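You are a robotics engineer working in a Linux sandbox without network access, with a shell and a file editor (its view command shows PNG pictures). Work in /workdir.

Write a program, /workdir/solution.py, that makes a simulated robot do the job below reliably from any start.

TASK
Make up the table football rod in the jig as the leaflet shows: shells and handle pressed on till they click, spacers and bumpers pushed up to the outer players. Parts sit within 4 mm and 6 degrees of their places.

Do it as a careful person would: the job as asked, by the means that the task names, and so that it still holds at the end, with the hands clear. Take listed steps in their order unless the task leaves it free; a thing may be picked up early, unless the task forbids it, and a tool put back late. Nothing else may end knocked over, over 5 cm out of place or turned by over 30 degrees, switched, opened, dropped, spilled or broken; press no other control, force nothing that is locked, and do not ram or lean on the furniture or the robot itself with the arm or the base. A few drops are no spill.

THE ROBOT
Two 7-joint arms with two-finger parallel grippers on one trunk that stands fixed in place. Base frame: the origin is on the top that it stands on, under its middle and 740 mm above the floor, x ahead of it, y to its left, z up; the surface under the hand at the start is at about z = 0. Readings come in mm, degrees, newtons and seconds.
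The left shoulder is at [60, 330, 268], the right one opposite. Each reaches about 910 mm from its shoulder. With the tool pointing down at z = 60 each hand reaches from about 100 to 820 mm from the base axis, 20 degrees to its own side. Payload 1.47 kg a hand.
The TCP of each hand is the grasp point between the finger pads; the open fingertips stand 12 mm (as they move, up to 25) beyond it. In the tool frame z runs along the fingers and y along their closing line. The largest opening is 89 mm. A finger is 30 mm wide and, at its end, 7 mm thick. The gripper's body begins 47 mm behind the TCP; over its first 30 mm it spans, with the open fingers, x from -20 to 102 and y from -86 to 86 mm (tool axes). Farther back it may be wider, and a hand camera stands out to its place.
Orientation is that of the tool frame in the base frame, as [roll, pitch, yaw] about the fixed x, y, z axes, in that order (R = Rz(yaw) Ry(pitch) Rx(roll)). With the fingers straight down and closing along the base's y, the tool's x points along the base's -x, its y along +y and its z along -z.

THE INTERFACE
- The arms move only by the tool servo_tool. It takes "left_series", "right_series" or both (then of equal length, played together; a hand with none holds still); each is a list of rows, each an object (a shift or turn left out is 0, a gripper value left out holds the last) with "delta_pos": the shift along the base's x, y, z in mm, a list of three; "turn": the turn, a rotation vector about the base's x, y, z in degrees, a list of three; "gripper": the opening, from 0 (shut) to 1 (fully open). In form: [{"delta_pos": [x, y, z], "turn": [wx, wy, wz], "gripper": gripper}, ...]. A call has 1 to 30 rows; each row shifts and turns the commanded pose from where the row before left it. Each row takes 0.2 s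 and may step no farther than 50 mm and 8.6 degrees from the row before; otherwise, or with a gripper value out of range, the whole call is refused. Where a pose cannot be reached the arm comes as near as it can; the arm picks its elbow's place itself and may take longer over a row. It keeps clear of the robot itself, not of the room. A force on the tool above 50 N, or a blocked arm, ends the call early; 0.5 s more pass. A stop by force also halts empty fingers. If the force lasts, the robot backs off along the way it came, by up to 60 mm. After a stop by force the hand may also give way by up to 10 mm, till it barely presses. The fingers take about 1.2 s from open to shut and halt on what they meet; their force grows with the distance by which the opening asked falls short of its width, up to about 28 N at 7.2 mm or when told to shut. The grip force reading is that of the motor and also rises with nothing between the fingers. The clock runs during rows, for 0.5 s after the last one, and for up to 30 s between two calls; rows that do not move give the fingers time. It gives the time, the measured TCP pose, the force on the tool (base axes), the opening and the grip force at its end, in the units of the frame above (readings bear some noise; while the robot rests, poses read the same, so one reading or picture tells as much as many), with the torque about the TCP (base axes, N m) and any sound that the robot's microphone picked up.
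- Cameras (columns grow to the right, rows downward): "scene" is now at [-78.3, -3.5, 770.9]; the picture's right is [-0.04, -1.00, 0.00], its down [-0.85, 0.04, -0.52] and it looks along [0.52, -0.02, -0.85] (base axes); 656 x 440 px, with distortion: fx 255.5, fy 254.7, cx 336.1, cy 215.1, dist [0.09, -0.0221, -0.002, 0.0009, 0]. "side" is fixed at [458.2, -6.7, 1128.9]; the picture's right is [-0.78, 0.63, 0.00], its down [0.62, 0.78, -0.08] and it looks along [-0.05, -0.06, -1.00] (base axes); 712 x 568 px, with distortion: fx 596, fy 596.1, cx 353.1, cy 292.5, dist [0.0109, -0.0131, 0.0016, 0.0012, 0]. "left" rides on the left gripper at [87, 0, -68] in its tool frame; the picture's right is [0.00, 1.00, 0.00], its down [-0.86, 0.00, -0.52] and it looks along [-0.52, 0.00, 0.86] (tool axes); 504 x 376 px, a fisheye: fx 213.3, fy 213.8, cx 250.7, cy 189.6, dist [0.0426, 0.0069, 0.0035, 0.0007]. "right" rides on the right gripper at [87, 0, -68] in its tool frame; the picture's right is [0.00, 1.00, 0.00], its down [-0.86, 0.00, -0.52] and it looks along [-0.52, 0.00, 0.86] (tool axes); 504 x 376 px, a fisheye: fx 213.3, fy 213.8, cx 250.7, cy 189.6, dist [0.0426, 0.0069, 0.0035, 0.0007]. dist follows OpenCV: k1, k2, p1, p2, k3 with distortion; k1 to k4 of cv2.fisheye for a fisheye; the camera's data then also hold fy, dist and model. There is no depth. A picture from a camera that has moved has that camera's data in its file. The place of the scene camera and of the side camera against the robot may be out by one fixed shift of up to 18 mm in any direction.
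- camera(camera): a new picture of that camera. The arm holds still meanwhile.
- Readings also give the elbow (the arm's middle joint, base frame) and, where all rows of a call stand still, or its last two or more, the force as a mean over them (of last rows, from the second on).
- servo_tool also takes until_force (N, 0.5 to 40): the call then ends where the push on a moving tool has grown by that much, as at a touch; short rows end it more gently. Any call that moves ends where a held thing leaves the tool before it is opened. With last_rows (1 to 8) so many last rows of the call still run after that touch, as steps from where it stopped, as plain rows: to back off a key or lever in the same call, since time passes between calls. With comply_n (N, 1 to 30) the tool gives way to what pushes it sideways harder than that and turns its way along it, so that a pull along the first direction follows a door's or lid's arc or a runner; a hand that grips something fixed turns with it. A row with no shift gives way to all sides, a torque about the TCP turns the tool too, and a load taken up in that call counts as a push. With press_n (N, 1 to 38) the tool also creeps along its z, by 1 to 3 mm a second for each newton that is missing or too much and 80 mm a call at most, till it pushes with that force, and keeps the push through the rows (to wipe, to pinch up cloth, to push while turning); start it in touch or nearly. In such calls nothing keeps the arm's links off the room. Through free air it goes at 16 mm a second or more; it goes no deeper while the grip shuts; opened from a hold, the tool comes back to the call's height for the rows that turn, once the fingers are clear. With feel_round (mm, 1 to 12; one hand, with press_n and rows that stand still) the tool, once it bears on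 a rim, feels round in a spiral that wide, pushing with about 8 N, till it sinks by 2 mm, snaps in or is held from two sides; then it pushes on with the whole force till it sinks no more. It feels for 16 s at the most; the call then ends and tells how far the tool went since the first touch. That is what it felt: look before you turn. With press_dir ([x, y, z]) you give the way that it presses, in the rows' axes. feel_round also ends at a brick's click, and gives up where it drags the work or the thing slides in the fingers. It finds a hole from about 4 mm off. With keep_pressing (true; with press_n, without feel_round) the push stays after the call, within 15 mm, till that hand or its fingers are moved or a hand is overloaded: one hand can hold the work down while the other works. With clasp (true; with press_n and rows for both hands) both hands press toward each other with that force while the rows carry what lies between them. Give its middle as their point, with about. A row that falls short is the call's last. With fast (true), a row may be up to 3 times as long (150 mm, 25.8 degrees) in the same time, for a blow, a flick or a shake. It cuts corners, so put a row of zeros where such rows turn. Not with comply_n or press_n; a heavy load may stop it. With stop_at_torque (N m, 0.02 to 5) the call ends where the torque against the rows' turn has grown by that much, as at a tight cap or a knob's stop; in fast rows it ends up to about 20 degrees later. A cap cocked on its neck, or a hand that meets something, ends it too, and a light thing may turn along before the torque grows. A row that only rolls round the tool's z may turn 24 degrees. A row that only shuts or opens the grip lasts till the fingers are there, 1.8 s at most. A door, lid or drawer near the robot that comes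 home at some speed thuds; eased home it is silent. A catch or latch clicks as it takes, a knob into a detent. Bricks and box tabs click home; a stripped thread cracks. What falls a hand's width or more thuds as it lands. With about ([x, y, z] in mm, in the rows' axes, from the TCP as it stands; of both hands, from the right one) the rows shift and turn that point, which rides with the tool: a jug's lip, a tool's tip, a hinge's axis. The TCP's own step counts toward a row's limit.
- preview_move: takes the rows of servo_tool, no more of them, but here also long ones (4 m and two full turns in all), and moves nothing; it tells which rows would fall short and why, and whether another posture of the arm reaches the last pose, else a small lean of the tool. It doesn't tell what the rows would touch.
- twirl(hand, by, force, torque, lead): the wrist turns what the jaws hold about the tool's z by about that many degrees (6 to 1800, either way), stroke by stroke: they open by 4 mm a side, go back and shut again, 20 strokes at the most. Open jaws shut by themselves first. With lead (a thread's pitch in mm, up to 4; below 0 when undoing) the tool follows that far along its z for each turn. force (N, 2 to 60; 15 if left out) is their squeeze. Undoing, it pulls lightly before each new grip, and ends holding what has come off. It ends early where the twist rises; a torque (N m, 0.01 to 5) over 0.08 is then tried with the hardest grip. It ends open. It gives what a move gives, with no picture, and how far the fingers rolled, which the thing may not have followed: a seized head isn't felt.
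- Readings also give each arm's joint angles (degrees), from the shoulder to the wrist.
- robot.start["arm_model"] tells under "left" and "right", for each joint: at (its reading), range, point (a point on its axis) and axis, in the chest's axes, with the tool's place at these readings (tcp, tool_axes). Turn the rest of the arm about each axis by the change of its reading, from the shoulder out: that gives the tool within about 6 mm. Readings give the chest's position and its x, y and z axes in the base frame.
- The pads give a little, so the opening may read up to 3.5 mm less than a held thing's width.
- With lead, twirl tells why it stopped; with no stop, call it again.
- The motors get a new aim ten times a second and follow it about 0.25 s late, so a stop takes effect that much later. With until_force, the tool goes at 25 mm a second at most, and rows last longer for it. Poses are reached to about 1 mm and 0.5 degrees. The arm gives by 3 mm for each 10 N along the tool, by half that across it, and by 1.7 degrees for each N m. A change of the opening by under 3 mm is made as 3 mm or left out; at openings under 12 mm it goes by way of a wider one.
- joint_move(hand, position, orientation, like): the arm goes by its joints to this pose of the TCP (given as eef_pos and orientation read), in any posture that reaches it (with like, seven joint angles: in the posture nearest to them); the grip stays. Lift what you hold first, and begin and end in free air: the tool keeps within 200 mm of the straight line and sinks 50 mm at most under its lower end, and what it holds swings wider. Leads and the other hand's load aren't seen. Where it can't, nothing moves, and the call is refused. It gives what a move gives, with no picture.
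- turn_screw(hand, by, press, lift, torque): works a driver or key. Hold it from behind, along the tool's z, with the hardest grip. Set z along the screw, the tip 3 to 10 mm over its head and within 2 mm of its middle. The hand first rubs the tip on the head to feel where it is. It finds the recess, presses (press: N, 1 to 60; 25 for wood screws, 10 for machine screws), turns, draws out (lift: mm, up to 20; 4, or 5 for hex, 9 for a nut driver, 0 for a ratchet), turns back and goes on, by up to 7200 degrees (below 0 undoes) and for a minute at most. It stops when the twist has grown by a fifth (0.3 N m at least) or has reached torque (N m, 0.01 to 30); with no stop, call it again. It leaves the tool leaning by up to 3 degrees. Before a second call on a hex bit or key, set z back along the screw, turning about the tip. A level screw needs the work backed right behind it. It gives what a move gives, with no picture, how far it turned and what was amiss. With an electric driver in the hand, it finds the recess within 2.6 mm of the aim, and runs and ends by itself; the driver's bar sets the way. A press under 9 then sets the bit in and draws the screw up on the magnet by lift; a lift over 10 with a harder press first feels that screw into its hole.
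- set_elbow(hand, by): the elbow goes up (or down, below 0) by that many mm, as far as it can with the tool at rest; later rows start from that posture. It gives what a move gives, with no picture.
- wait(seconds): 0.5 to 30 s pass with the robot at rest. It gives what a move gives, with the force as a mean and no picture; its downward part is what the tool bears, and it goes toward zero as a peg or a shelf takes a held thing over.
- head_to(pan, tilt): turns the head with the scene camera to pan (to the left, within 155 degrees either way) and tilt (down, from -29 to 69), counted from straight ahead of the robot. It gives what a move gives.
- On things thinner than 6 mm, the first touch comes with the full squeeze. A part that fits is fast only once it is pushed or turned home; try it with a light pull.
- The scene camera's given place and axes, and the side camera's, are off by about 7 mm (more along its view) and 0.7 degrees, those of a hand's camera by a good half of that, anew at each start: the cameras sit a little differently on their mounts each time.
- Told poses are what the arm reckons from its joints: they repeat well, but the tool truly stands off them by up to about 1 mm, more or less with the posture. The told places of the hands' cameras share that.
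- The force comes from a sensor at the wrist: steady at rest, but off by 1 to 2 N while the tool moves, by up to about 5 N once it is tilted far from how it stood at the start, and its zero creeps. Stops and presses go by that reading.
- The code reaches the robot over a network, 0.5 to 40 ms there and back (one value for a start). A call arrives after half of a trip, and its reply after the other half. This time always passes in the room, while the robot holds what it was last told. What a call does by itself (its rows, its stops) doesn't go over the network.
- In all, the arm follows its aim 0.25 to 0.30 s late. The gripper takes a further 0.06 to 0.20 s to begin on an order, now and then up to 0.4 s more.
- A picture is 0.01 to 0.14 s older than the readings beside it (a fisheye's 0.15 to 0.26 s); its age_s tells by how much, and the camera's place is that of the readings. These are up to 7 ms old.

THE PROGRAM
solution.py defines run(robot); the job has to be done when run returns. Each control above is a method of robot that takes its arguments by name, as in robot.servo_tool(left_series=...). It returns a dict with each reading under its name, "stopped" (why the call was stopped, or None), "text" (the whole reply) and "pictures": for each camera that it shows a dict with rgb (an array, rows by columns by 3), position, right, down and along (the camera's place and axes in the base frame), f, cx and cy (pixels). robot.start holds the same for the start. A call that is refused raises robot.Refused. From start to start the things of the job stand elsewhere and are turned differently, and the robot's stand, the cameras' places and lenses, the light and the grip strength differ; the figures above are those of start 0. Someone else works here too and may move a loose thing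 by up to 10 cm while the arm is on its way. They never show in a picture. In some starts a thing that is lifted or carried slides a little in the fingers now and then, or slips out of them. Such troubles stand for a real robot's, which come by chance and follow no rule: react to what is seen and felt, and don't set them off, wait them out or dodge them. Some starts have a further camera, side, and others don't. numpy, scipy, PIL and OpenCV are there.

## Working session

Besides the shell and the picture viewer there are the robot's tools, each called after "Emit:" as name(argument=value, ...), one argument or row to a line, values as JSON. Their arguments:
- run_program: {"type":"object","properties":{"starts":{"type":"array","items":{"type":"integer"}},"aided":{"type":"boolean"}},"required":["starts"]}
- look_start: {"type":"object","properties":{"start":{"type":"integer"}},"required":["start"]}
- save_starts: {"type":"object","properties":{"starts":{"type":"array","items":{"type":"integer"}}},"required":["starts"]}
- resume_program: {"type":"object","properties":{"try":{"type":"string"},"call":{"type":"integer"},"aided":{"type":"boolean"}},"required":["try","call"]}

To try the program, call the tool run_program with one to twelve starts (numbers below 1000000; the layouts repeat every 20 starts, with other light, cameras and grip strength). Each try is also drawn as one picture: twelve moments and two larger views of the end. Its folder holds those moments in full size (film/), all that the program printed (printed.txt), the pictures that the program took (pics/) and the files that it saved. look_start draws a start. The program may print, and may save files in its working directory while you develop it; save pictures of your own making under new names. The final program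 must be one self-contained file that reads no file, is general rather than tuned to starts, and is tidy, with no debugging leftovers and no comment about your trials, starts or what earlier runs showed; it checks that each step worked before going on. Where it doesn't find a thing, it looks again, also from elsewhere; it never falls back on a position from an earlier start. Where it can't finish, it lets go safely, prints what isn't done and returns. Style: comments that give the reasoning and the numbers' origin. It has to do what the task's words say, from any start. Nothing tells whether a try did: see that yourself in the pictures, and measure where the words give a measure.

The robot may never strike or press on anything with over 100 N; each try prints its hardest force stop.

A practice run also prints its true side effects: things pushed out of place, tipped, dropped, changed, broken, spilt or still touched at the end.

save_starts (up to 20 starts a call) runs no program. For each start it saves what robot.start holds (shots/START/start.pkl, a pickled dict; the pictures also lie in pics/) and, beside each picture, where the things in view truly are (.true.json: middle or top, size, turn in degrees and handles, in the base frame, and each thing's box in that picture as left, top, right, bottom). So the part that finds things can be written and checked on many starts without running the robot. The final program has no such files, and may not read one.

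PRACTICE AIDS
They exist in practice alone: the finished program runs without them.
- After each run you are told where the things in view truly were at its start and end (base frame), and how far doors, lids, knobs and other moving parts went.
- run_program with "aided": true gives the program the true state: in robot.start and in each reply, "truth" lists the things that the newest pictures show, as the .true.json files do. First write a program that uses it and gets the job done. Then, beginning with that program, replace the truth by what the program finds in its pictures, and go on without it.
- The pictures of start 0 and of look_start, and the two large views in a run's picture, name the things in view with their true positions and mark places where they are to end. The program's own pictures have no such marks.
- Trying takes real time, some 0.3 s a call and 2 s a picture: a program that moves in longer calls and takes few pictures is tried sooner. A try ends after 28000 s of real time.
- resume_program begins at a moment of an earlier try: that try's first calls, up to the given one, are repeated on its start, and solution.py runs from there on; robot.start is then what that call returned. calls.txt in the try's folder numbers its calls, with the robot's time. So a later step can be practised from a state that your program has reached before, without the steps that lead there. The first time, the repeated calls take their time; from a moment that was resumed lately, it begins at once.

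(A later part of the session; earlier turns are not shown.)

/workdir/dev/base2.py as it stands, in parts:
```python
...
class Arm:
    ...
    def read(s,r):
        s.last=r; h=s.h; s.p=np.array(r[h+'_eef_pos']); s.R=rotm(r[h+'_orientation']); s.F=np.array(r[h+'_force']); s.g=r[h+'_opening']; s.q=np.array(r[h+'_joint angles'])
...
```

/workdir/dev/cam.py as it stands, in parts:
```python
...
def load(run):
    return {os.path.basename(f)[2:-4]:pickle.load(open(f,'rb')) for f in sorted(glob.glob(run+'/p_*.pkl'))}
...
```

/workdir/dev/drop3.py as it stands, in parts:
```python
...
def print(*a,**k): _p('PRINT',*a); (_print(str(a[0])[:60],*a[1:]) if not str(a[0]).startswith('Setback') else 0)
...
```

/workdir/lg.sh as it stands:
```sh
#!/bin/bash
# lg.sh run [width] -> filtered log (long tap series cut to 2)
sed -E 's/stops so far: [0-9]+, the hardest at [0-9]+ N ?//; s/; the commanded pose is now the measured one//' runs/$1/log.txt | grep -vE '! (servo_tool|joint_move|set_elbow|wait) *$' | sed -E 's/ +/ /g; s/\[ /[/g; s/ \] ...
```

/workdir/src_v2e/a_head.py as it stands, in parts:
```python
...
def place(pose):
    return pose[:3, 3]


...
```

Emit:
run_program(
  starts=[112,113,114,115,116,117,118,119,137,157,177,197],
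)

```text
start 112: the program ran to its end; ended at 956 s after 510 calls; force stops 0; side effects: none; picture: runs/038_start112/film.png
truly, at the start (base frame, mm): player back shell middle [462.0, 406.0, 10.0], turned 145.0 degrees; player back shell middle [185.0, 361.0, 10.0], turned -129.0 degrees; player back shell middle [461.0, 258.0, 10.0], turned 62.0 degrees; steel rod middle [363.0, -15.0, 30.0], turned 2.0 degrees; nylon spacer middle [466.0, 160.0, 22.0], turned 89.0 degrees; rubber bumper middle [465.0, 105.0, 25.0], turned 89.0 degrees; nylon spacer middle [459.0, -115.0, 22.0], turned 89.0 degrees; rubber bumper middle [458.0, -170.0, 25.0], turned 89.0 degrees; player front shell middle [445.0, -309.0, 7.0], turned 79.0 degrees; player front shell middle [249.0, -426.0, 7.0], turned 100.0 degrees; player front shell middle [310.0, -285.0, 7.0], turned -60.0 degrees; rod handle middle [462.0, -7.0, 27.0], turned -91.0 degrees; leaflet middle [611.0, -29.0, 133.0], turned -93.0 degrees; grooved batten middle [462.0, -5.0, 6.0], turned -91.0 degrees; rod rest middle [364.0, -12.0, 16.0], turned -88.0 degrees
truly, at the end (base frame, mm): player back shell middle [240.0, 11.0, 34.0], turned -90.0 degrees; player back shell middle [241.0, 159.0, 34.0], turned -90.0 degrees; player back shell middle [240.0, -139.0, 34.0], turned -90.0 degrees; steel rod middle [255.0, -22.0, 38.0], turned 0.0 degrees; nylon spacer middle [255.0, 182.0, 37.0], turned 180.0 degrees; rubber bumper middle [255.0, 201.0, 37.0], turned 180.0 degrees; nylon spacer middle [254.0, -161.0, 37.0], turned 180.0 degrees; rubber bumper middle [254.0, -180.0, 37.0], turned 180.0 degrees; player front shell middle [240.0, 159.0, 45.0], turned -90.0 degrees; player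 front shell middle [239.0, -139.0, 45.0], turned -90.0 degrees; player front shell middle [240.0, 11.0, 45.0], turned -90.0 degrees; rod handle middle [254.0, -292.0, 38.0], turned 180.0 degrees
The rod is made up.

start 113: the program ran to its end; ended at 909 s after 480 calls; force stops 0; side effects: none; picture: runs/038_start113/film.png
truly, at the start (base frame, mm): player back shell middle [338.0, 488.0, 10.0], turned -103.0 degrees; player back shell middle [236.0, 391.0, 10.0], turned -73.0 degrees; player back shell middle [351.0, 233.0, 10.0], turned 79.0 degrees; steel rod middle [350.0, -77.0, 30.0], turned -2.0 degrees; nylon spacer middle [439.0, 147.0, 22.0], turned 87.0 degrees; rubber bumper middle [436.0, 92.0, 25.0], turned 87.0 degrees; nylon spacer middle [425.0, -128.0, 22.0], turned 87.0 degrees; rubber bumper middle [423.0, -182.0, 25.0], turned 87.0 degrees; player front shell middle [452.0, -276.0, 7.0], turned 100.0 degrees; player front shell middle [252.0, -453.0, 7.0], turned 94.0 degrees; player front shell middle [416.0, -444.0, 7.0], turned -171.0 degrees; rod handle middle [431.0, -20.0, 27.0], turned -93.0 degrees; rod rest middle [350.0, -74.0, 16.0], turned -92.0 degrees; grooved batten middle [431.0, -18.0, 6.0], turned -93.0 degrees; leaflet middle [628.0, 10.0, 133.0], turned -98.0 degrees
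truly, at the end (base frame, mm): player back shell middle [240.0, 11.0, 34.0], turned -90.0 degrees; player back shell middle [240.0, 159.0, 34.0], turned -90.0 degrees; player back shell middle [240.0, -139.0, 34.0], turned -90.0 degrees; steel rod middle [254.0, -22.0, 38.0], turned 0.0 degrees; nylon spacer middle [254.0, 182.0, 37.0], turned -180.0 degrees; rubber bumper middle [254.0, 201.0, 37.0], turned 180.0 degrees; nylon spacer middle [255.0, -161.0, 37.0], turned 180.0 degrees; rubber bumper middle [255.0, -180.0, 37.0], turned -180.0 degrees; player front shell middle [239.0, 159.0, 45.0], turned -90.0 degrees; player front shell middle [240.0, -139.0, 45.0], turned -90.0 degrees; player front shell middle [240.0, 11.0, 45.0], turned -90.0 degrees; rod handle middle [255.0, -292.0, 38.0], turned 180.0 degrees
The rod is made up.

start 114: the program ran to its end; ended at 1008 s after 538 calls; force stops 0; side effects: none; picture: runs/038_start114/film.png
truly, at the start (base frame, mm): player back shell middle [184.0, 418.0, 10.0], turned 67.0 degrees; player back shell middle [443.0, 444.0, 10.0], turned 79.0 degrees; player back shell middle [515.0, 296.0, 10.0], turned -86.0 degrees; steel rod middle [371.0, -13.0, 30.0], turned 5.0 degrees; nylon spacer middle [460.0, 122.0, 22.0], turned 90.0 degrees; rubber bumper middle [460.0, 67.0, 25.0], turned 90.0 degrees; nylon spacer middle [462.0, -153.0, 22.0], turned 90.0 degrees; rubber bumper middle [462.0, -208.0, 25.0], turned 90.0 degrees; player front shell middle [330.0, -345.0, 7.0], turned 97.0 degrees; player front shell middle [383.0, -418.0, 7.0], turned -92.0 degrees; player front shell middle [502.0, -454.0, 7.0], turned -2.0 degrees; rod handle middle [461.0, -46.0, 27.0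], turned -90.0 degrees; grooved batten middle [461.0, -43.0, 6.0], turned -90.0 degrees; leaflet middle [618.0, -29.0, 133.0], turned -94.0 degrees; rod rest middle [372.0, -11.0, 16.0], turned -85.0 degrees
truly, at the end (base frame, mm): player back shell middle [240.0, 159.0, 34.0], turned -90.0 degrees; player back shell middle [240.0, 11.0, 34.0], turned -90.0 degrees; player back shell middle [240.0, -139.0, 34.0], turned -90.0 degrees; steel rod middle [254.0, -21.0, 38.0], turned 0.0 degrees; nylon spacer middle [254.0, 182.0, 37.0], turned 180.0 degrees; rubber bumper middle [255.0, 201.0, 37.0], turned 0.0 degrees; nylon spacer middle [254.0, -161.0, 37.0], turned 180.0 degrees; rubber bumper middle [254.0, -180.0, 37.0], turned 180.0 degrees; player front shell middle [240.0, 159.0, 45.0], turned -90.0 degrees; player front shell middle [239.0, -139.0, 45.0], turned -90.0 degrees; player front shell middle [240.0, 11.0, 45.0], turned -90.0 degrees; rod handle middle [254.0, -291.0, 38.0], turned 180.0 degrees
The rod is made up.

start 115: the program ran to its end; ended at 1057 s after 592 calls; force stops 0; side effects: none; picture: runs/038_start115/film.png
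truly, at the start (base frame, mm): player back shell middle [361.0, 347.0, 10.0], turned 42.0 degrees; player back shell middle [351.0, 143.0, 10.0], turned 55.0 degrees; player back shell middle [259.0, 414.0, 10.0], turned 15.0 degrees; steel rod middle [245.0, -68.0, 30.0], turned 0.0 degrees; nylon spacer middle [324.0, -9.0, 22.0], turned 90.0 degrees; rubber bumper middle [323.0, -64.0, 25.0], turned 90.0 degrees; nylon spacer middle [321.0, -284.0, 22.0], turned 90.0 degrees; rubber bumper middle [321.0, -339.0, 25.0], turned 90.0 degrees; player front shell middle [196.0, -340.0, 7.0], turned -31.0 degrees; player front shell middle [476.0, -490.0, 7.0], turned 28.0 degrees; player front shell middle [152.0, -479.0, 7.0], turned 35.0 degrees; rod handle middle [322.0, -176.0, 27.0], turned -90.0 degrees; leaflet middle [535.0, -97.0, 133.0], turned -88.0 degrees; rod rest middle [246.0, -65.0, 16.0], turned -90.0 degrees; grooved batten middle [322.0, -174.0, 6.0], turned -90.0 degrees
truly, at the end (base frame, mm): player back shell middle [140.0, 109.0, 34.0], turned -90.0 degrees; player back shell middle [140.0, -39.0, 34.0], turned -90.0 degrees; player back shell middle [141.0, -189.0, 34.0], turned -90.0 degrees; steel rod middle [155.0, -72.0, 38.0], turned 0.0 degrees; nylon spacer middle [154.0, 132.0, 37.0], turned -180.0 degrees; rubber bumper middle [154.0, 151.0, 37.0], turned -180.0 degrees; nylon spacer middle [155.0, -211.0, 37.0], turned -180.0 degrees; rubber bumper middle [155.0, -230.0, 37.0], turned -180.0 degrees; player front shell middle [140.0, -189.0, 45.0], turned -90.0 degrees; player front shell middle [139.0, -39.0, 45.0], turned -90.0 degrees; player front shell middle [139.0, 109.0, 45.0], turned -90.0 degrees; rod handle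 middle [156.0, -342.0, 38.0], turned -180.0 degrees
Setback: a front shell does not lie where it did.
The rod is made up.

start 116: the program ran to its end; ended at 1131 s after 617 calls; force stops 0; side effects: none; picture: runs/038_start116/film.png
truly, at the start (base frame, mm): player back shell middle [394.0, 198.0, 10.0], turned 26.0 degrees; player back shell middle [208.0, 387.0, 10.0], turned 157.0 degrees; player back shell middle [235.0, 242.0, 10.0], turned -96.0 degrees; steel rod middle [273.0, -109.0, 30.0], turned 3.0 degrees; nylon spacer middle [342.0, 42.0, 22.0], turned 94.0 degrees; rubber bumper middle [346.0, -13.0, 25.0], turned 94.0 degrees; nylon spacer middle [361.0, -233.0, 22.0], turned 94.0 degrees; rubber bumper middle [365.0, -288.0, 25.0], turned 94.0 degrees; player front shell middle [274.0, -396.0, 7.0], turned 55.0 degrees; player front shell middle [435.0, -424.0, 7.0], turned 55.0 degrees; player front shell middle [390.0, -592.0, 7.0], turned -151.0 degrees; rod handle middle [353.0, -125.0, 27.0], turned -86.0 degrees; leaflet middle [529.0, -124.0, 133.0], turned -92.0 degrees; grooved batten middle [353.0, -123.0, 6.0], turned -86.0 degrees; rod rest middle [273.0, -106.0, 16.0], turned -87.0 degrees
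truly, at the end (base frame, mm): player back shell middle [140.0, -39.0, 34.0], turned -90.0 degrees; player back shell middle [141.0, -189.0, 34.0], turned -90.0 degrees; player back shell middle [140.0, 109.0, 34.0], turned -90.0 degrees; steel rod middle [155.0, -72.0, 38.0], turned 0.0 degrees; nylon spacer middle [154.0, 132.0, 37.0], turned -180.0 degrees; rubber bumper middle [154.0, 151.0, 37.0], turned -180.0 degrees; nylon spacer middle [155.0, -211.0, 37.0], turned -180.0 degrees; rubber bumper middle [155.0, -230.0, 37.0], turned -180.0 degrees; player front shell middle [139.0, 109.0, 45.0], turned -90.0 degrees; player front shell middle [140.0, -39.0, 45.0], turned -90.0 degrees; player front shell middle [141.0, -189.0, 45.0], turned -90.0 degrees; rod handle middle [156.0, -342.0, 38.0], turned -180.0 degrees
The rod is made up.

start 117: the program ran to its end; ended at 1156 s after 704 calls; force stops 0; side effects: none; picture: runs/038_start117/film.png
truly, at the start (base frame, mm): player back shell middle [152.0, 583.0, 10.0], turned 112.0 degrees; player back shell middle [263.0, 477.0, 10.0], turned -164.0 degrees; player back shell middle [407.0, 533.0, 10.0], turned 84.0 degrees; steel rod middle [374.0, 133.0, 30.0], turned -2.0 degrees; nylon spacer middle [456.0, 349.0, 22.0], turned 90.0 degrees; rubber bumper middle [457.0, 294.0, 25.0], turned 90.0 degrees; nylon spacer middle [458.0, 74.0, 22.0], turned 90.0 degrees; rubber bumper middle [458.0, 19.0, 25.0], turned 90.0 degrees; player front shell middle [344.0, -393.0, 7.0], turned 65.0 degrees; player front shell middle [397.0, -185.0, 7.0], turned 12.0 degrees; player front shell middle [224.0, -236.0, 7.0], turned -140.0 degrees; rod handle middle [457.0, 182.0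, 27.0], turned -90.0 degrees; leaflet middle [630.0, 161.0, 133.0], turned -84.0 degrees; rod rest middle [374.0, 136.0, 16.0], turned -92.0 degrees; grooved batten middle [457.0, 184.0, 6.0], turned -90.0 degrees
truly, at the end (base frame, mm): player back shell middle [241.0, 210.0, 34.0], turned -90.0 degrees; player back shell middle [241.0, 359.0, 34.0], turned -90.0 degrees; player back shell middle [241.0, 61.0, 34.0], turned -90.0 degrees; steel rod middle [256.0, 178.0, 38.0], turned 0.0 degrees; nylon spacer middle [256.0, 382.0, 37.0], turned 180.0 degrees; rubber bumper middle [256.0, 401.0, 37.0], turned 180.0 degrees; nylon spacer middle [256.0, 39.0, 37.0], turned 0.0 degrees; rubber bumper middle [256.0, 20.0, 37.0], turned 0.0 degrees; player front shell middle [241.0, 61.0, 45.0], turned -90.0 degrees; player front shell middle [241.0, 210.0, 45.0], turned -90.0 degrees; player front shell middle [241.0, 359.0, 45.0], turned -90.0 degrees; rod handle middle [256.0, -92.0, 38.0], turned 0.0 degrees
The rod is made up.

start 118: the program ran to its end; ended at 995 s after 538 calls; force stops 0; side effects: none; picture: runs/038_start118/film.png
truly, at the start (base frame, mm): player back shell middle [530.0, 160.0, 10.0], turned -4.0 degrees; player back shell middle [336.0, 159.0, 10.0], turned 121.0 degrees; player back shell middle [346.0, 295.0, 10.0], turned -88.0 degrees; steel rod middle [361.0, -209.0, 30.0], turned 1.0 degrees; nylon spacer middle [422.0, -26.0, 22.0], turned 93.0 degrees; rubber bumper middle [426.0, -81.0, 25.0], turned 93.0 degrees; nylon spacer middle [439.0, -301.0, 22.0], turned 93.0 degrees; rubber bumper middle [442.0, -356.0, 25.0], turned 93.0 degrees; player front shell middle [336.0, -530.0,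 7.0], turned -154.0 degrees; player front shell middle [465.0, -662.0, 7.0], turned -48.0 degrees; player front shell middle [474.0, -493.0, 7.0], turned 140.0 degrees; rod handle middle [433.0, -193.0, 27.0], turned -87.0 degrees; leaflet middle [614.0, -141.0, 133.0], turned -98.0 degrees; grooved batten middle [432.0, -191.0, 6.0], turned -87.0 degrees; rod rest middle [362.0, -207.0, 16.0], turned -89.0 degrees
truly, at the end (base frame, mm): player back shell middle [240.0, -289.0, 34.0], turned -90.0 degrees; player back shell middle [240.0, -139.0, 34.0], turned -90.0 degrees; player back shell middle [240.0, 9.0, 34.0], turned -90.0 degrees; steel rod middle [254.0, -173.0, 38.0], turned 0.0 degrees; nylon spacer middle [254.0, 32.0, 37.0], turned -180.0 degrees; rubber bumper middle [254.0, 51.0, 37.0], turned -180.0 degrees; nylon spacer middle [255.0, -311.0, 37.0], turned 180.0 degrees; rubber bumper middle [255.0, -330.0, 37.0], turned 180.0 degrees; player front shell middle [240.0, -289.0, 45.0], turned -90.0 degrees; player front shell middle [240.0, -139.0, 45.0], turned -90.0 degrees; player front shell middle [239.0, 9.0, 45.0], turned -90.0 degrees; rod handle middle [255.0, -443.0, 38.0], turned 0.0 degrees
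Setback: a front shell does not lie where it did.
The rod is made up.

start 119: the program ran to its end; ended at 899 s after 485 calls; force stops 0; side effects: none; picture: runs/038_start119/film.png
truly, at the start (base frame, mm): player back shell middle [459.0, 440.0, 10.0], turned -72.0 degrees; player back shell middle [501.0, 304.0, 10.0], turned 5.0 degrees; player back shell middle [396.0, 316.0, 10.0], turned 126.0 degrees; steel rod middle [374.0, -43.0, 30.0], turned -2.0 degrees; nylon spacer middle [490.0, 149.0, 22.0], turned 82.0 degrees; rubber bumper middle [482.0, 95.0, 25.0], turned 82.0 degrees; nylon spacer middle [451.0, -123.0, 22.0], turned 82.0 degrees; rubber bumper middle [443.0, -177.0, 25.0], turned 82.0 degrees; player front shell middle [343.0, -255.0, 7.0], turned -43.0 degrees; player front shell middle [541.0, -320.0, 7.0], turned 175.0 degrees; player front shell middle [396.0, -404.0, 7.0], turned -38.0 degrees; rod handle middle [466.0, -16.0, 27.0], turned -98.0 degrees; rod rest middle [375.0, -40.0, 16.0], turned -92.0 degrees; leaflet middle [635.0, -21.0, 133.0], turned -92.0 degrees; grooved batten middle [467.0, -14.0, 6.0], turned -98.0 degrees
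truly, at the end (base frame, mm): player back shell middle [240.0, 159.0, 34.0], turned -90.0 degrees; player back shell middle [240.0, -139.0, 34.0], turned -90.0 degrees; player back shell middle [240.0, 11.0, 34.0], turned -90.0 degrees; steel rod middle [255.0, -22.0, 38.0], turned 0.0 degrees; nylon spacer middle [254.0, 182.0, 37.0], turned -180.0 degrees; rubber bumper middle [254.0, 201.0, 37.0], turned -180.0 degrees; nylon spacer middle [255.0, -161.0, 37.0], turned -180.0 degrees; rubber bumper middle [255.0, -180.0, 37.0], turned -180.0 degrees; player front shell middle [240.0, 11.0, 45.0], turned -90.0 degrees; player front shell middle [240.0, 159.0, 45.0], turned -90.0 degrees; player front shell middle [240.0, -139.0, 45.0], turned -90.0 degrees; rod handle middle [256.0, -292.0, 38.0], turned -180.0 degrees
The rod is made up.

start 137: the program ran to its end; ended at 1116 s after 689 calls; force stops 0; side effects: none; picture: runs/038_start137/film.png
truly, at the start (base frame, mm): player back shell middle [152.0, 583.0, 10.0], turned 112.0 degrees; player back shell middle [263.0, 477.0, 10.0], turned -164.0 degrees; player back shell middle [407.0, 533.0, 10.0], turned 84.0 degrees; steel rod middle [374.0, 133.0, 30.0], turned -2.0 degrees; nylon spacer middle [457.0, 349.0, 22.0], turned 90.0 degrees; rubber bumper middle [457.0, 294.0, 25.0], turned 90.0 degrees; nylon spacer middle [458.0, 74.0, 22.0], turned 90.0 degrees; rubber bumper middle [458.0, 19.0, 25.0], turned 90.0 degrees; player front shell middle [344.0, -393.0, 7.0], turned 65.0 degrees; player front shell middle [397.0, -185.0, 7.0], turned 12.0 degrees; player front shell middle [224.0, -236.0, 7.0], turned -140.0 degrees; rod handle middle [457.0, 182.0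, 27.0], turned -90.0 degrees; leaflet middle [630.0, 161.0, 133.0], turned -84.0 degrees; rod rest middle [374.0, 135.0, 16.0], turned -92.0 degrees; grooved batten middle [457.0, 184.0, 6.0], turned -90.0 degrees
truly, at the end (base frame, mm): player back shell middle [240.0, 210.0, 34.0], turned -90.0 degrees; player back shell middle [240.0, 359.0, 34.0], turned -90.0 degrees; player back shell middle [240.0, 61.0, 34.0], turned -90.0 degrees; steel rod middle [254.0, 178.0, 38.0], turned 0.0 degrees; nylon spacer middle [254.0, 382.0, 37.0], turned 180.0 degrees; rubber bumper middle [254.0, 401.0, 37.0], turned 180.0 degrees; nylon spacer middle [254.0, 39.0, 37.0], turned 0.0 degrees; rubber bumper middle [254.0, 20.0, 37.0], turned 180.0 degrees; player front shell middle [239.0, 61.0, 45.0], turned -90.0 degrees; player front shell middle [239.0, 210.0, 45.0], turned -90.0 degrees; player front shell middle [240.0, 359.0, 45.0], turned -90.0 degrees; rod handle middle [254.0, -92.0, 38.0], turned 180.0 degrees
The rod is made up.

start 157: the program ran to its end; ended at 1124 s after 672 calls; force stops 0; side effects: none; picture: runs/038_start157/film.png
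truly, at the start (base frame, mm): player back shell middle [152.0, 583.0, 10.0], turned 112.0 degrees; player back shell middle [263.0, 477.0, 10.0], turned -164.0 degrees; player back shell middle [407.0, 533.0, 10.0], turned 84.0 degrees; steel rod middle [374.0, 133.0, 30.0], turned -2.0 degrees; nylon spacer middle [456.0, 349.0, 22.0], turned 90.0 degrees; rubber bumper middle [457.0, 294.0, 25.0], turned 90.0 degrees; nylon spacer middle [458.0, 74.0, 22.0], turned 90.0 degrees; rubber bumper middle [458.0, 19.0, 25.0], turned 90.0 degrees; player front shell middle [344.0, -393.0, 7.0], turned 65.0 degrees; player front shell middle [397.0, -185.0, 7.0], turned 12.0 degrees; player front shell middle [224.0, -236.0, 7.0], turned -140.0 degrees; rod handle middle [457.0, 182.0, 27.0], turned -90.0 degrees; rod rest middle [374.0, 136.0, 16.0], turned -92.0 degrees; grooved batten middle [457.0, 184.0, 6.0], turned -90.0 degrees; leaflet middle [630.0, 161.0, 133.0], turned -84.0 degrees
truly, at the end (base frame, mm): player back shell middle [240.0, 211.0, 34.0], turned -90.0 degrees; player back shell middle [241.0, 359.0, 34.0], turned -90.0 degrees; player back shell middle [240.0, 61.0, 34.0], turned -90.0 degrees; steel rod middle [255.0, 178.0, 38.0], turned 0.0 degrees; nylon spacer middle [256.0, 382.0, 37.0], turned 180.0 degrees; rubber bumper middle [256.0, 401.0, 37.0], turned 180.0 degrees; nylon spacer middle [254.0, 39.0, 37.0], turned 0.0 degrees; rubber bumper middle [254.0, 20.0, 37.0], turned 180.0 degrees; player front shell middle [240.0, 61.0, 45.0], turned -90.0 degrees; player front shell middle [240.0, 211.0, 45.0], turned -90.0 degrees; player front shell middle [241.0, 359.0, 45.0], turned -90.0 degrees; rod handle middle [253.0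, -92.0, 38.0], turned 0.0 degrees
The rod is made up.

start 177: the program ran to its end; ended at 1101 s after 668 calls; force stops 0; side effects: none; picture: runs/038_start177/film.png
truly, at the start (base frame, mm): player back shell middle [152.0, 583.0, 10.0], turned 112.0 degrees; player back shell middle [263.0, 477.0, 10.0], turned -164.0 degrees; player back shell middle [407.0, 533.0, 10.0], turned 84.0 degrees; steel rod middle [374.0, 133.0, 30.0], turned -2.0 degrees; nylon spacer middle [456.0, 349.0, 22.0], turned 90.0 degrees; rubber bumper middle [457.0, 294.0, 25.0], turned 90.0 degrees; nylon spacer middle [458.0, 74.0, 22.0], turned 90.0 degrees; rubber bumper middle [458.0, 19.0, 25.0], turned 90.0 degrees; player front shell middle [344.0, -393.0, 7.0], turned 65.0 degrees; player front shell middle [397.0, -185.0, 7.0], turned 12.0 degrees; player front shell middle [224.0, -236.0, 7.0], turned -140.0 degrees; rod handle middle [457.0, 182.0, 27.0], turned -90.0 degrees; rod rest middle [374.0, 136.0, 16.0], turned -92.0 degrees; leaflet middle [630.0, 161.0, 133.0], turned -84.0 degrees; grooved batten middle [457.0, 184.0, 6.0], turned -90.0 degrees
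truly, at the end (base frame, mm): player back shell middle [240.0, 211.0, 34.0], turned -90.0 degrees; player back shell middle [240.0, 359.0, 34.0], turned -90.0 degrees; player back shell middle [240.0, 61.0, 34.0], turned -90.0 degrees; steel rod middle [255.0, 178.0, 38.0], turned 0.0 degrees; nylon spacer middle [255.0, 382.0, 37.0], turned 180.0 degrees; rubber bumper middle [255.0, 401.0, 37.0], turned 180.0 degrees; nylon spacer middle [255.0, 39.0, 37.0], turned 0.0 degrees; rubber bumper middle [255.0, 20.0, 37.0], turned 179.0 degrees; player front shell middle [240.0, 61.0, 45.0], turned -90.0 degrees; player front shell middle [240.0, 211.0, 45.0], turned -90.0 degrees; player front shell middle [240.0, 359.0, 45.0], turned -90.0 degrees; rod handle middle [255.0, -92.0, 38.0], turned 0.0 degrees
The rod is made up.

start 197: the program ran to its end; ended at 1318 s after 800 calls; force stops 0; side effects: none; picture: runs/038_start197/film.png
truly, at the start (base frame, mm): player back shell middle [152.0, 583.0, 10.0], turned 112.0 degrees; player back shell middle [263.0, 477.0, 10.0], turned -164.0 degrees; player back shell middle [407.0, 533.0, 10.0], turned 84.0 degrees; steel rod middle [374.0, 133.0, 30.0], turned -2.0 degrees; nylon spacer middle [456.0, 349.0, 22.0], turned 90.0 degrees; rubber bumper middle [457.0, 294.0, 25.0], turned 90.0 degrees; nylon spacer middle [458.0, 74.0, 22.0], turned 90.0 degrees; rubber bumper middle [458.0, 19.0, 25.0], turned 90.0 degrees; player front shell middle [344.0, -393.0, 7.0], turned 65.0 degrees; player front shell middle [397.0, -185.0, 7.0], turned 12.0 degrees; player front shell middle [224.0, -236.0, 7.0], turned -140.0 degrees; rod handle middle [457.0, 182.0, 27.0], turned -90.0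 degrees; leaflet middle [630.0, 161.0, 133.0], turned -84.0 degrees; rod rest middle [374.0, 136.0, 16.0], turned -92.0 degrees; grooved batten middle [457.0, 184.0, 6.0], turned -90.0 degrees
truly, at the end (base frame, mm): player back shell middle [240.0, 211.0, 34.0], turned -90.0 degrees; player back shell middle [241.0, 359.0, 34.0], turned -90.0 degrees; player back shell middle [240.0, 61.0, 34.0], turned -90.0 degrees; steel rod middle [255.0, 178.0, 38.0], turned 0.0 degrees; nylon spacer middle [255.0, 382.0, 37.0], turned 180.0 degrees; rubber bumper middle [255.0, 401.0, 37.0], turned -180.0 degrees; nylon spacer middle [256.0, 39.0, 37.0], turned 0.0 degrees; rubber bumper middle [256.0, 20.0, 37.0], turned 0.0 degrees; player front shell middle [240.0, 61.0, 45.0], turned -90.0 degrees; player front shell middle [240.0, 211.0, 45.0], turned -90.0 degrees; player front shell middle [240.0, 359.0, 45.0], turned -90.0 degrees; rod handle middle [256.0, -92.0, 38.0], turned 180.0 degrees
Setback: the left back shell does not drop into its seat.
Setback: a back shell does not lie where it did.
The rod is made up.
```

```bash
cd /workdir; grep -c "leant" runs/038*/log.txt | tr '\n' ' '; echo; wc -l runs/038*/jm.txt | tr '\n' ' '; echo; cat runs/038_start1{17,37,57,77,97}/jm.txt | cut -c1-130; ./lg.sh 038_start197 150 | sed -n '1,45p'
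```

```text
runs/038_start112/log.txt:0 runs/038_start113/log.txt:0 runs/038_start114/log.txt:0 runs/038_start115/log.txt:0 runs/038_start116/log.txt:0 runs/038_start117/log.txt:0 runs/038_start118/log.txt:0 runs/038_start119/log.txt:0 runs/038_start137/log.txt:0 runs/038_start157/log.txt:0 runs/038_start177/log.txt:0 runs/038_start197/log.txt:0 
   0 runs/038_start112/jm.txt    0 runs/038_start113/jm.txt    1 runs/038_start114/jm.txt    3 runs/038_start115/jm.txt    1 runs/038_start116/jm.txt    5 runs/038_start117/jm.txt    1 runs/038_start118/jm.txt    0 runs/038_start119/jm.txt    5 runs/038_start137/jm.txt    3 runs/038_start157/jm.txt    4 runs/038_start177/jm.txt    8 runs/038_start197/jm.txt   31 total 
8 left -31.9 -32.2 31.5 129.8 16.4 78.8 172.3 -26.2 -30.5 27.3 130.0 13.8 78.0 175.0 83
168 left 58.7 -57.3 -25.0 167.8 -22.1 68.4 -81.7 34.4 -53.3 -0.9 169.0 -0.6 64.2 -100.7 5
359 right 26.4 -19.0 -25.1 129.5 -8.7 68.2 -24.3 -1.6 -17.0 -0.2 129.6 -0.2 67.6 -31.8 0
602 right 30.8 -38.7 12.2 161.3 9.5 57.0 -55.3 42.7 -38.0 0.3 161.4 0.6 56.5 -48.0 1
648 right 63.8 -16.4 -29.2 128.8 -8.6 66.0 4.3 30.5 -14.1 1.2 128.9 0.4 65.4 -3.4 2
8 left -33.4 -32.6 32.5 129.7 17.3 79.1 171.4 -25.4 -30.3 26.7 130.0 13.5 77.9 175.1 80
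87 right -92.2 15.9 136.7 126.8 -12.2 65.5 -5.0 40.4 -11.3 0.3 127.1 -0.2 64.3 -15.1 1
392 right -64.0 18.4 121.2 138.3 -19.5 53.3 -115.8 53.1 -9.3 2.2 138.9 0.4 50.8 -131.5 2
598 right 28.9 -41.9 11.2 163.1 8.8 58.6 -57.0 39.8 -41.1 0.3 163.2 0.3 57.9 -49.9 1
631 right 57.7 -17.6 -27.6 128.1 -8.6 67.8 49.6 26.3 -15.4 0.6 128.0 0.3 67.4 41.9 1
8 left -26.3 -30.5 27.4 130.0 13.9 78.0 174.8 -26.3 -30.5 27.4 130.0 13.9 78.0 174.8 83
572 right 30.7 -38.7 12.6 161.1 9.6 57.3 -55.3 42.0 -37.9 1.3 161.2 1.3 56.8 -48.3 4
617 right 62.6 -16.7 -28.1 129.4 -8.1 65.4 56.0 31.4 -14.7 0.4 129.7 0.5 64.6 48.6 1
8 left -32.4 -32.5 31.7 129.8 16.8 79.1 171.8 -25.1 -30.4 26.4 130.0 13.4 78.1 175.2 80
200 right 22.5 -21.7 -23.0 133.5 -8.9 66.8 14.1 -3.0 -19.9 -0.4 133.7 0.2 66.1 6.2 1
578 right 28.1 -41.1 12.0 162.6 9.4 58.5 -57.8 40.1 -40.3 -0.1 162.7 0.2 57.9 -50.1 1
613 right 62.3 -16.3 -27.8 129.0 -8.4 65.9 3.9 31.0 -14.3 0.9 129.0 -0.1 65.4 -3.1 2
8 left -26.2 -30.5 27.3 129.9 13.8 78.0 174.8 -26.2 -30.5 27.3 129.9 13.8 78.0 174.8 83
84 right -94.2 15.7 138.7 127.0 -11.3 65.2 -5.1 39.8 -11.7 1.2 127.5 0.2 63.9 -14.5 2
231 left 1.8 -59.8 31.2 167.2 27.9 71.0 53.7 32.1 -52.5 1.8 168.7 1.2 64.2 77.5 8
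241 left 11.7 -46.1 -21.8 164.7 -41.3 71.5 -58.7 -24.2 -44.8 12.9 167.2 -17.6 58.8 -79.3 50
454 right 23.3 -21.5 -23.9 137.7 -9.3 62.5 -40.0 -2.1 -19.6 -0.7 138.0 0.1 61.7 -48.1 2
503 right -109.1 16.6 156.4 141.3 -8.0 54.3 -102.4 45.9 -15.3 0.4 141.5 0.3 53.7 -109.2 1
695 right 31.2 -38.5 12.0 161.0 9.0 57.1 -54.7 42.0 -37.7 1.3 161.2 1.1 56.5 -48.1 4
742 right 64.8 -16.7 -30.2 129.1 -8.8 65.5 4.1 31.2 -14.2 0.4 129.2 0.7 64.9 -3.9 0
c107 seen lea bat rod fr[226 -236]/-51:1.00 fr[345 -391]/154:0.97 ba[154 583]/-158:0.97 ba[264 478]/-75:0.96 fr[397 -185]/101:0.96 ba[408 534]/175:0.9
c113 STUDY handle [22, 23, 24] [456.2 183.1 26.5] -> ha [457.3 181.6 26.2] up [0 0 1] 
c116 TAKE left back cost 30 w 31.6 [407.8 533.9 0] tw 175/0 -> [239.9 60.2 24] tw 0/0
c120 fit locate back [25] [1.3 -0.2 -0.3 -0.1 -0.1 0.4] share 0.99 pres 0.76 
c120 fit locate back [25] [0.4 0 -0.3 -0.1 -0.1 -0.3] share 0.99 pres 0.76 
c127 fit see_load back [26] [-0.7 0.3 -0.3 0 0.4 0.1] share 0.83 pres 0.65 
c129 feel lay l [0 0 -16] -> True went [1.1 0.2 -12] at [254.6 60.4 51.8] F [-0.5 -0.5 0.3] g 32.0
c136 fit inspect back [27, 28] [1.3 0.1 -0.4 0 -0.5 0.4] share 0.87 pres 0.74 
c139 TAKE left back cost 27 w 31.6 [153.8 583.2 0] tw -158/0 -> [239.7 210.2 24] tw 0/0
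c143 fit locate back [29] [1.7 0 -0.1 0 0 -0.1] share 0.92 pres 0.72 
c143 fit locate back [29] [-1 -0.2 -0.1 0 0 2.8] share 0.91 pres 0.72 
c151 fit see_load back [30] [-0.4 0.2 -0.1 0 0.2 0.3] share 0.83 pres 0.65 
c153 feel lay l [0 0 -16] -> True went [0.3 0.2 -12.3] at [253.8 210.4 52] F [-0.4 0 0] g 32.0
c161 fit inspect back [31, 32] [0.9 0.5 -0.2 0 -0.3 0] share 0.89 pres 0.72 
c164 TAKE left back cost 38 w 31.6 [264.4 478.1 0] tw -75/12 -> [239.6 360.2 24] tw 0/12
c168 fit locate back [33] [1.8 0 -0.2 0 -0.1 -0] share 0.91 pres 0.72 
c168 fit locate back [33] [-1.5 0.2 -0.2 0 -0.1 1.7] share 0.91 pres 0.72 
c175 fit see_load back [34] [-0.3 0.1 -0.2 0 0.2 0.5] share 0.78 pres 0.53 
c177 feel lay l [0 0 -16] -> True went [0.9 0.2 -6.1] at [257.3 360.4 60.3] F [-0.4 -0.2 -0.7] g 32.0
c179 feel lay l [0 0 -16] -> True went [0.2 -0.1 -6] at [255.6 359.1 60.4] F [0.2 -0.5 -0.3] g 32.0
  ...13 c201 feel lay l [0 0 -16] -> True went [0.5 0.5 -4] at [259.9 361.7 62.4] F [-0.5 -0.3 0.1] g 32.0
c201 PRINT Setback: the left back does not drop into its seat.
c205 feel set_down l [0 0 -30] -> True went [0.1 0 -25] at [267.6 460.9 30.2] F [-0.3 0.1 0.1] g 32.0
c217 STUDY back [35, 36, 37] [262.9 477.1 0] -> ba [263.4 477.1 0.1] up [0 0 1] 
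c223 fit inspect back [38, 39] [1.1 -0.1 0.2 0 -0.2 0.4] share 0.89 pres 0.76 
c234 fit inspect back [40, 41] [0.7 0.2 0 0 -0.3 0.1] share 0.90 pres 0.74 
c237 TAKE left back cost 62 w 31.6 [263.4 477.1 0] tw -74/24 -> [239.6 360.2 24] tw 0/24
c244 PRINT Setback: a back does not lie where it did.
c256 STUDY back [43, 44, 45] [263.4 477.1 0] -> ba [330.3 484.7 0.1] up [0 0 1] 
c262 fit inspect back [46, 47] [1.2 -0.2 0 -0.1 -0.4 0.5] share 0.91 pres 0.76 
c269 fit inspect back [48, 49] [0.8 0.2 -0.1 0 -0.4 0] share 0.90 pres 0.76 
c272 TAKE left back cost 64 w 31.6 [330.3 484.7 0] tw -79/24 -> [239.6 360.2 24] tw 0/24
c276 fit locate back [50] [0.2 0.6 -0.3 0.1 -0.1 -0.1] share 0.89 pres 0.69 
c276 fit locate back [50] [0.1 -1.5 -0.3 0.1 -0.1 0.9] share 0.89 pres 0.69 
c283 fit see_load back [51] [-0.5 0.1 -0.1 0 -0.2 0.2] share 0.62 pres 0.45 
c285 feel lay l [0 0 -16] -> True went [-0.1 0.5 -12.1] at [259.7 360.7 55.4] F [-0.4 -0.2 0] g 32.0
c293 fit inspect back [52, 53] [0 0.5 0.4 0.1 -0.1 0.1] share 0.82 pres 0.73 
c297 TAKE right front cost 24 w 31.6 [345 -391.3 0] tw -26/0 -> [358.2 -344.4 0] tw -90/0
c305 fit locate front [54] [-2.4 -0.1 0.1 0 -0.2 0.2] share 0.85 pres 0.70 
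c305 fit locate front [54] [0.6 0.1 0.2 0 -0.2 1.1] share 0.84 pres 0.70 
c317 feel set_down r [0 0 -30] -> True went [0.6 -0.4 -24.8] at [358.8 -333 28.2] F [0.1 0.3 -0.1] g 32.0
c329 TAKE left rod cost 15 w 14 [373.6 166.1 30] tw -92/0 -> [254.7 210.2 38] tw -90/0
c332 fit locate rod [55] [-1.9 0.1 0 0 0 0.1] share 0.81 pres 0.51 
c332 fit locate rod [55] [-4.4 -1.5 0 0 0 0.1] share 0.84 pres 0.51 
c340 feel lay l [0 0 -24] -> True went [0.4 0.6 -20] at [255.2 164.9 50.4] F [-0.4 0 -3.2] g 13.6
```

```bash
cd /workdir && grep -E "^c(17[5-9]|18[0-9]|19[0-9]|20[0-5]) " runs/038_start197/log.txt | cut -c1-170; cd dev; python3 - <<'EOF'
from lib import *
I=[]
for r,n in (('038_start197',34),('038_start197',51),('038_start177',34)):
    d=pickle.load(open('../runs/%s/v_%03d.pkl'%(r,n),'rb')); I.append(d['pic']['rgb']); print(d['hand'],place(d['pose']),d['mount'].round(1),d['joints'],place(d['jig']))
cv2.imwrite('../tmp/a.png',np.hstack(I)[...,::-1])
EOF
cd ..; for s in 117 137 157 177; do grep "feel lay" runs/038_start$s/log.txt | sed -n 3p | cut -c1-150; done
```

```text
c175 275s    fit see_load back shell [34] [-0.3  0.1 -0.2 -0.   0.2  0.5] share 0.78 pres 0.53 
c177 278s    feel lay l [  0.   0. -16.] -> True went [ 0.9  0.2 -6.1] at [257.3 360.4  60.3] F [-0.4 -0.2 -0.7] g 32.0
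c179 282s    feel lay l [  0.   0. -16.] -> True went [ 0.2 -0.1 -6. ] at [255.6 359.1  60.4] F [ 0.2 -0.5 -0.3] g 32.0
c181 285s    feel lay l [  0.   0. -16.] -> True went [ 0.3 -0.3 -5.9] at [255.7 360.9  60.5] F [ 0.5 -0.6 -0.4] g 32.0
c183 288s    feel lay l [  0.   0. -16.] -> True went [-1.1  0.6 -6.5] at [256.3 359.8  59.9] F [-0.6 -0.1 -0.1] g 32.0
c185 291s    feel lay l [  0.   0. -16.] -> True went [-0.  -0.7 -6. ] at [257.4 360.5  60.4] F [-0.5 -0.6 -0.4] g 32.0
c187 294s    feel lay l [  0.   0. -16.] -> True went [ 1.1  0.6 -5.5] at [255.5 360.8  60.9] F [ 0.4 -0.2  0.4] g 32.0
c189 298s    feel lay l [  0.   0. -16.] -> True went [-1.1 -0.4 -5.9] at [257.3 359.8  60.5] F [-0.6 -0.2 -0.8] g 32.0
c191 301s    feel lay l [  0.   0. -16.] -> True went [-0.3  0.4 -5.1] at [256.2 358.6  61.3] F [-0.4  0.4  0.1] g 32.0
c193 304s    feel lay l [  0.   0. -16.] -> True went [ 0.7 -0.6 -5.2] at [257.1 361.6  61.2] F [-0.6 -1.2  0.3] g 32.0
c195 307s    feel lay l [  0.   0. -16.] -> True went [-0.6  0.3 -4. ] at [252.8 359.5  62.4] F [-0.4 -0.2  0.5] g 32.0
c197 310s    feel lay l [  0.   0. -16.] -> True went [ 1.1  0.2 -4.5] at [254.5 361.4  61.9] F [ 0.2 -0.5 -0.4] g 32.0
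c199 313s    feel lay l [  0.   0. -16.] -> True went [-1.1 -0.5 -5.1] at [258.3 358.7  61.3] F [0.1 0.  0.1] g 32.0
c201 316s    feel lay l [  0.   0. -16.] -> True went [ 0.5  0.5 -4. ] at [259.9 361.7  62.4] F [-0.5 -0.3  0.1] g 32.0
c201 316s PRINT Setback: the left back shell does not drop into its seat.
c205 325s    feel set_down l [ -0.  -0. -30.] -> True went [  0.1   0.  -25. ] at [267.6 460.9  30.2] F [-0.3  0.1  0.1] g 32.0
left [256.  359.9  84.7] [-2.  -0.9  2.6 -0.1  0.2  0.4] [-11.3, -32.4, 4.8, 170.1, 1.3, 54.1, -8.0] [239.74 210.22   0.  ]
left [259.1 360.6  85.2] [-2.  -0.9  2.6 -0.1  0.2  0.4] [11.8, -19.3, -18.9, 160.0, -9.0, 62.5, 1.2] [239.74 210.22   0.  ]
left [257.5 359.2  85.5] [ 1.7  0.6 -9.3 -0.1  0.1 -0.3] [-17.4, -32.7, 12.0, 169.8, 6.0, 54.4, -12.2] [240.03 209.45   0.  ]
c185 290s    feel lay l [  0.   0. -16.] -> True went [  0.5  -0.4 -12.3] at [257.2 360.   55. ] F [-0.1  0.5 -0.1] g 31.9
c180 278s    feel lay l [  0.   0. -16.] -> True went [ -0.2   0.6 -11.9] at [256.4 359.6  55. ] F [-0.1  0.1  1.1] g 32.1
c180 283s    feel lay l [  0.   0. -16.] -> True went [ -0.4  -0.7 -11.9] at [255.1 359.4  54.8] F [0.5 0.  0.5] g 32.0
c183 284s    feel lay l [  0.   0. -16.] -> True went [  0.9   0.  -11.7] at [258.  359.4  55. ] F [-0.1 -0.1  0.3] g 32.0
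```

View /workdir/tmp/a.png

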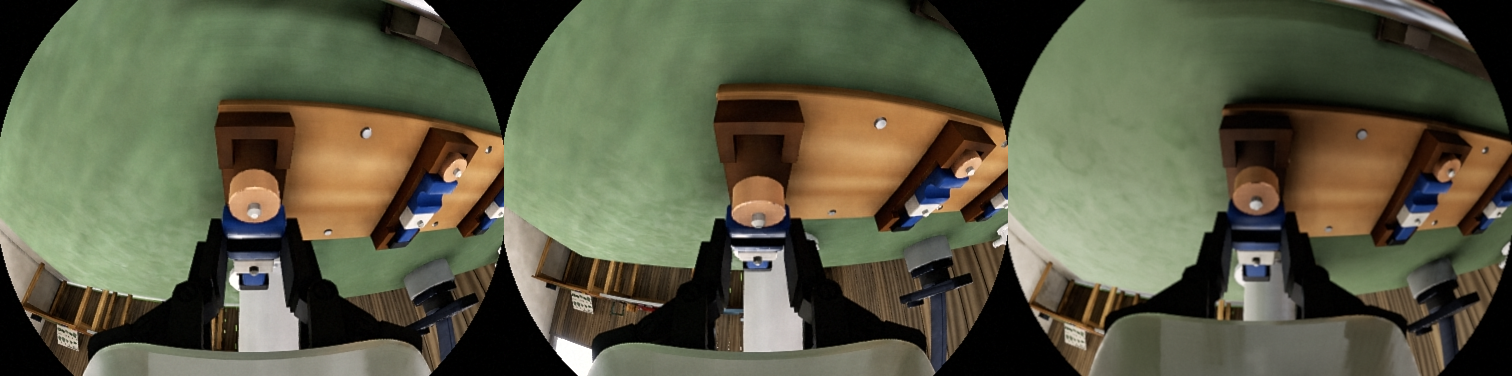

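```bash
cd /workdir; python3 - <<'EOF'
import glob
fs=sorted(glob.glob('src/*.py'))
for i,f in enumerate(fs):
    s=open(f).read().strip('\n')+'\n'
    open(f,'w').write(('\n\n' if i else '')+s)
EOF
./mk.sh final; awk 'length>100' solution.py | wc -l; python3 -m pyflakes solution.py 2>&1 | head; python3 -m pycodestyle --max-line-length=100 solution.py 2>&1 | head -5; grep -n "open(\|truth\|pickle\|print(" solution.py; wc -l solution.py; cat src/b_shapes.py | grep -n "#\|\"\"\"" | cut -c1-140
```

```text
0
python3.13: No module named pyflakes
python3.13: No module named pycodestyle
2098:                print(f"Setback: {trouble}.")
2106:                print(f"Setback: {trouble}.")
2114:    print(f"Not done, or not made sure of: {', '.join(left)}." if left else "The rod is made up.")
2114 solution.py
3:# ----------------------------------------------------------------------------------- shapes
4:# The parts' dimensions are measured in rectified close-up pictures and by the jaws' opening.
8:Solid = namedtuple("Solid", "colour middle half axis")      # a box, or a cylinder about axis
12:    """An extent is (from, to), or one number that stands for as much to either side."""
28:    """Points about a pitch apart that fill the extents, with at most so many along each."""
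34:    """Points spread over the solids' surfaces."""
48:    """How far each point is from the nearest solid; below zero inside it."""
61:    """For each ray, the index of the first solid that it meets (-1 for none) and how far."""
82:    """Points, about 2 mm apart, on a solid's edges and silhouette, and the lines' directions."""
99:        along = lattice([span(max(0, solid.half[i] - 1.5))], 2, 20)     # corners are rounded
106:    """A level rectangle where a colour is to be seen or, with 'no ' before its name, not."""
112:    """A kind of thing: its solids, and the patches of colour by which it is found."""
133:        """Points of the coloured outer surface, with their normals and colours."""
138:        outer = norm(slopes, axis=1) > 0.4          # not where two solids abut
145:# A shell's x runs from foot to head; z = 0 is its underside as it goes into the jig.
164:# The rod's x runs toward its short end, from midway between the collars.
178:    """A part that goes on the rod, as (from, to, diameter) along x, the way it is pushed on."""
191:LENGTH = {SPACER: 12, BUMPER: 26, HANDLE: 95}       # with the rounded edges, which pictures miss
199:# These look nearly the same when turned over, but for one spot: the pin on the head is greyer
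200:# than what is round it, the stripe lighter, the bore darker. The weights on the log ratios of red,
201:# green and blue make each spot read about 2.5.
208:# The jig's x points away from the robot, from the middle of the middle nest.
212:PLAYER_SIDE = 150 + 16                  # the outer players' outer faces
223:# The things that are only to be kept clear of have their length along y, like the jig.
234:# The leaflet is an A3 sheet that leans back by 28 degrees from its foot, which is at x = 0.
244:# The jig is screwed down, so the top's edges, and the walls behind two of them, are in its frame.
249:# The robot's own feet: the camera pole with its plate, and the two arms' columns with the room
250:# that preview_move insists on round them.
```

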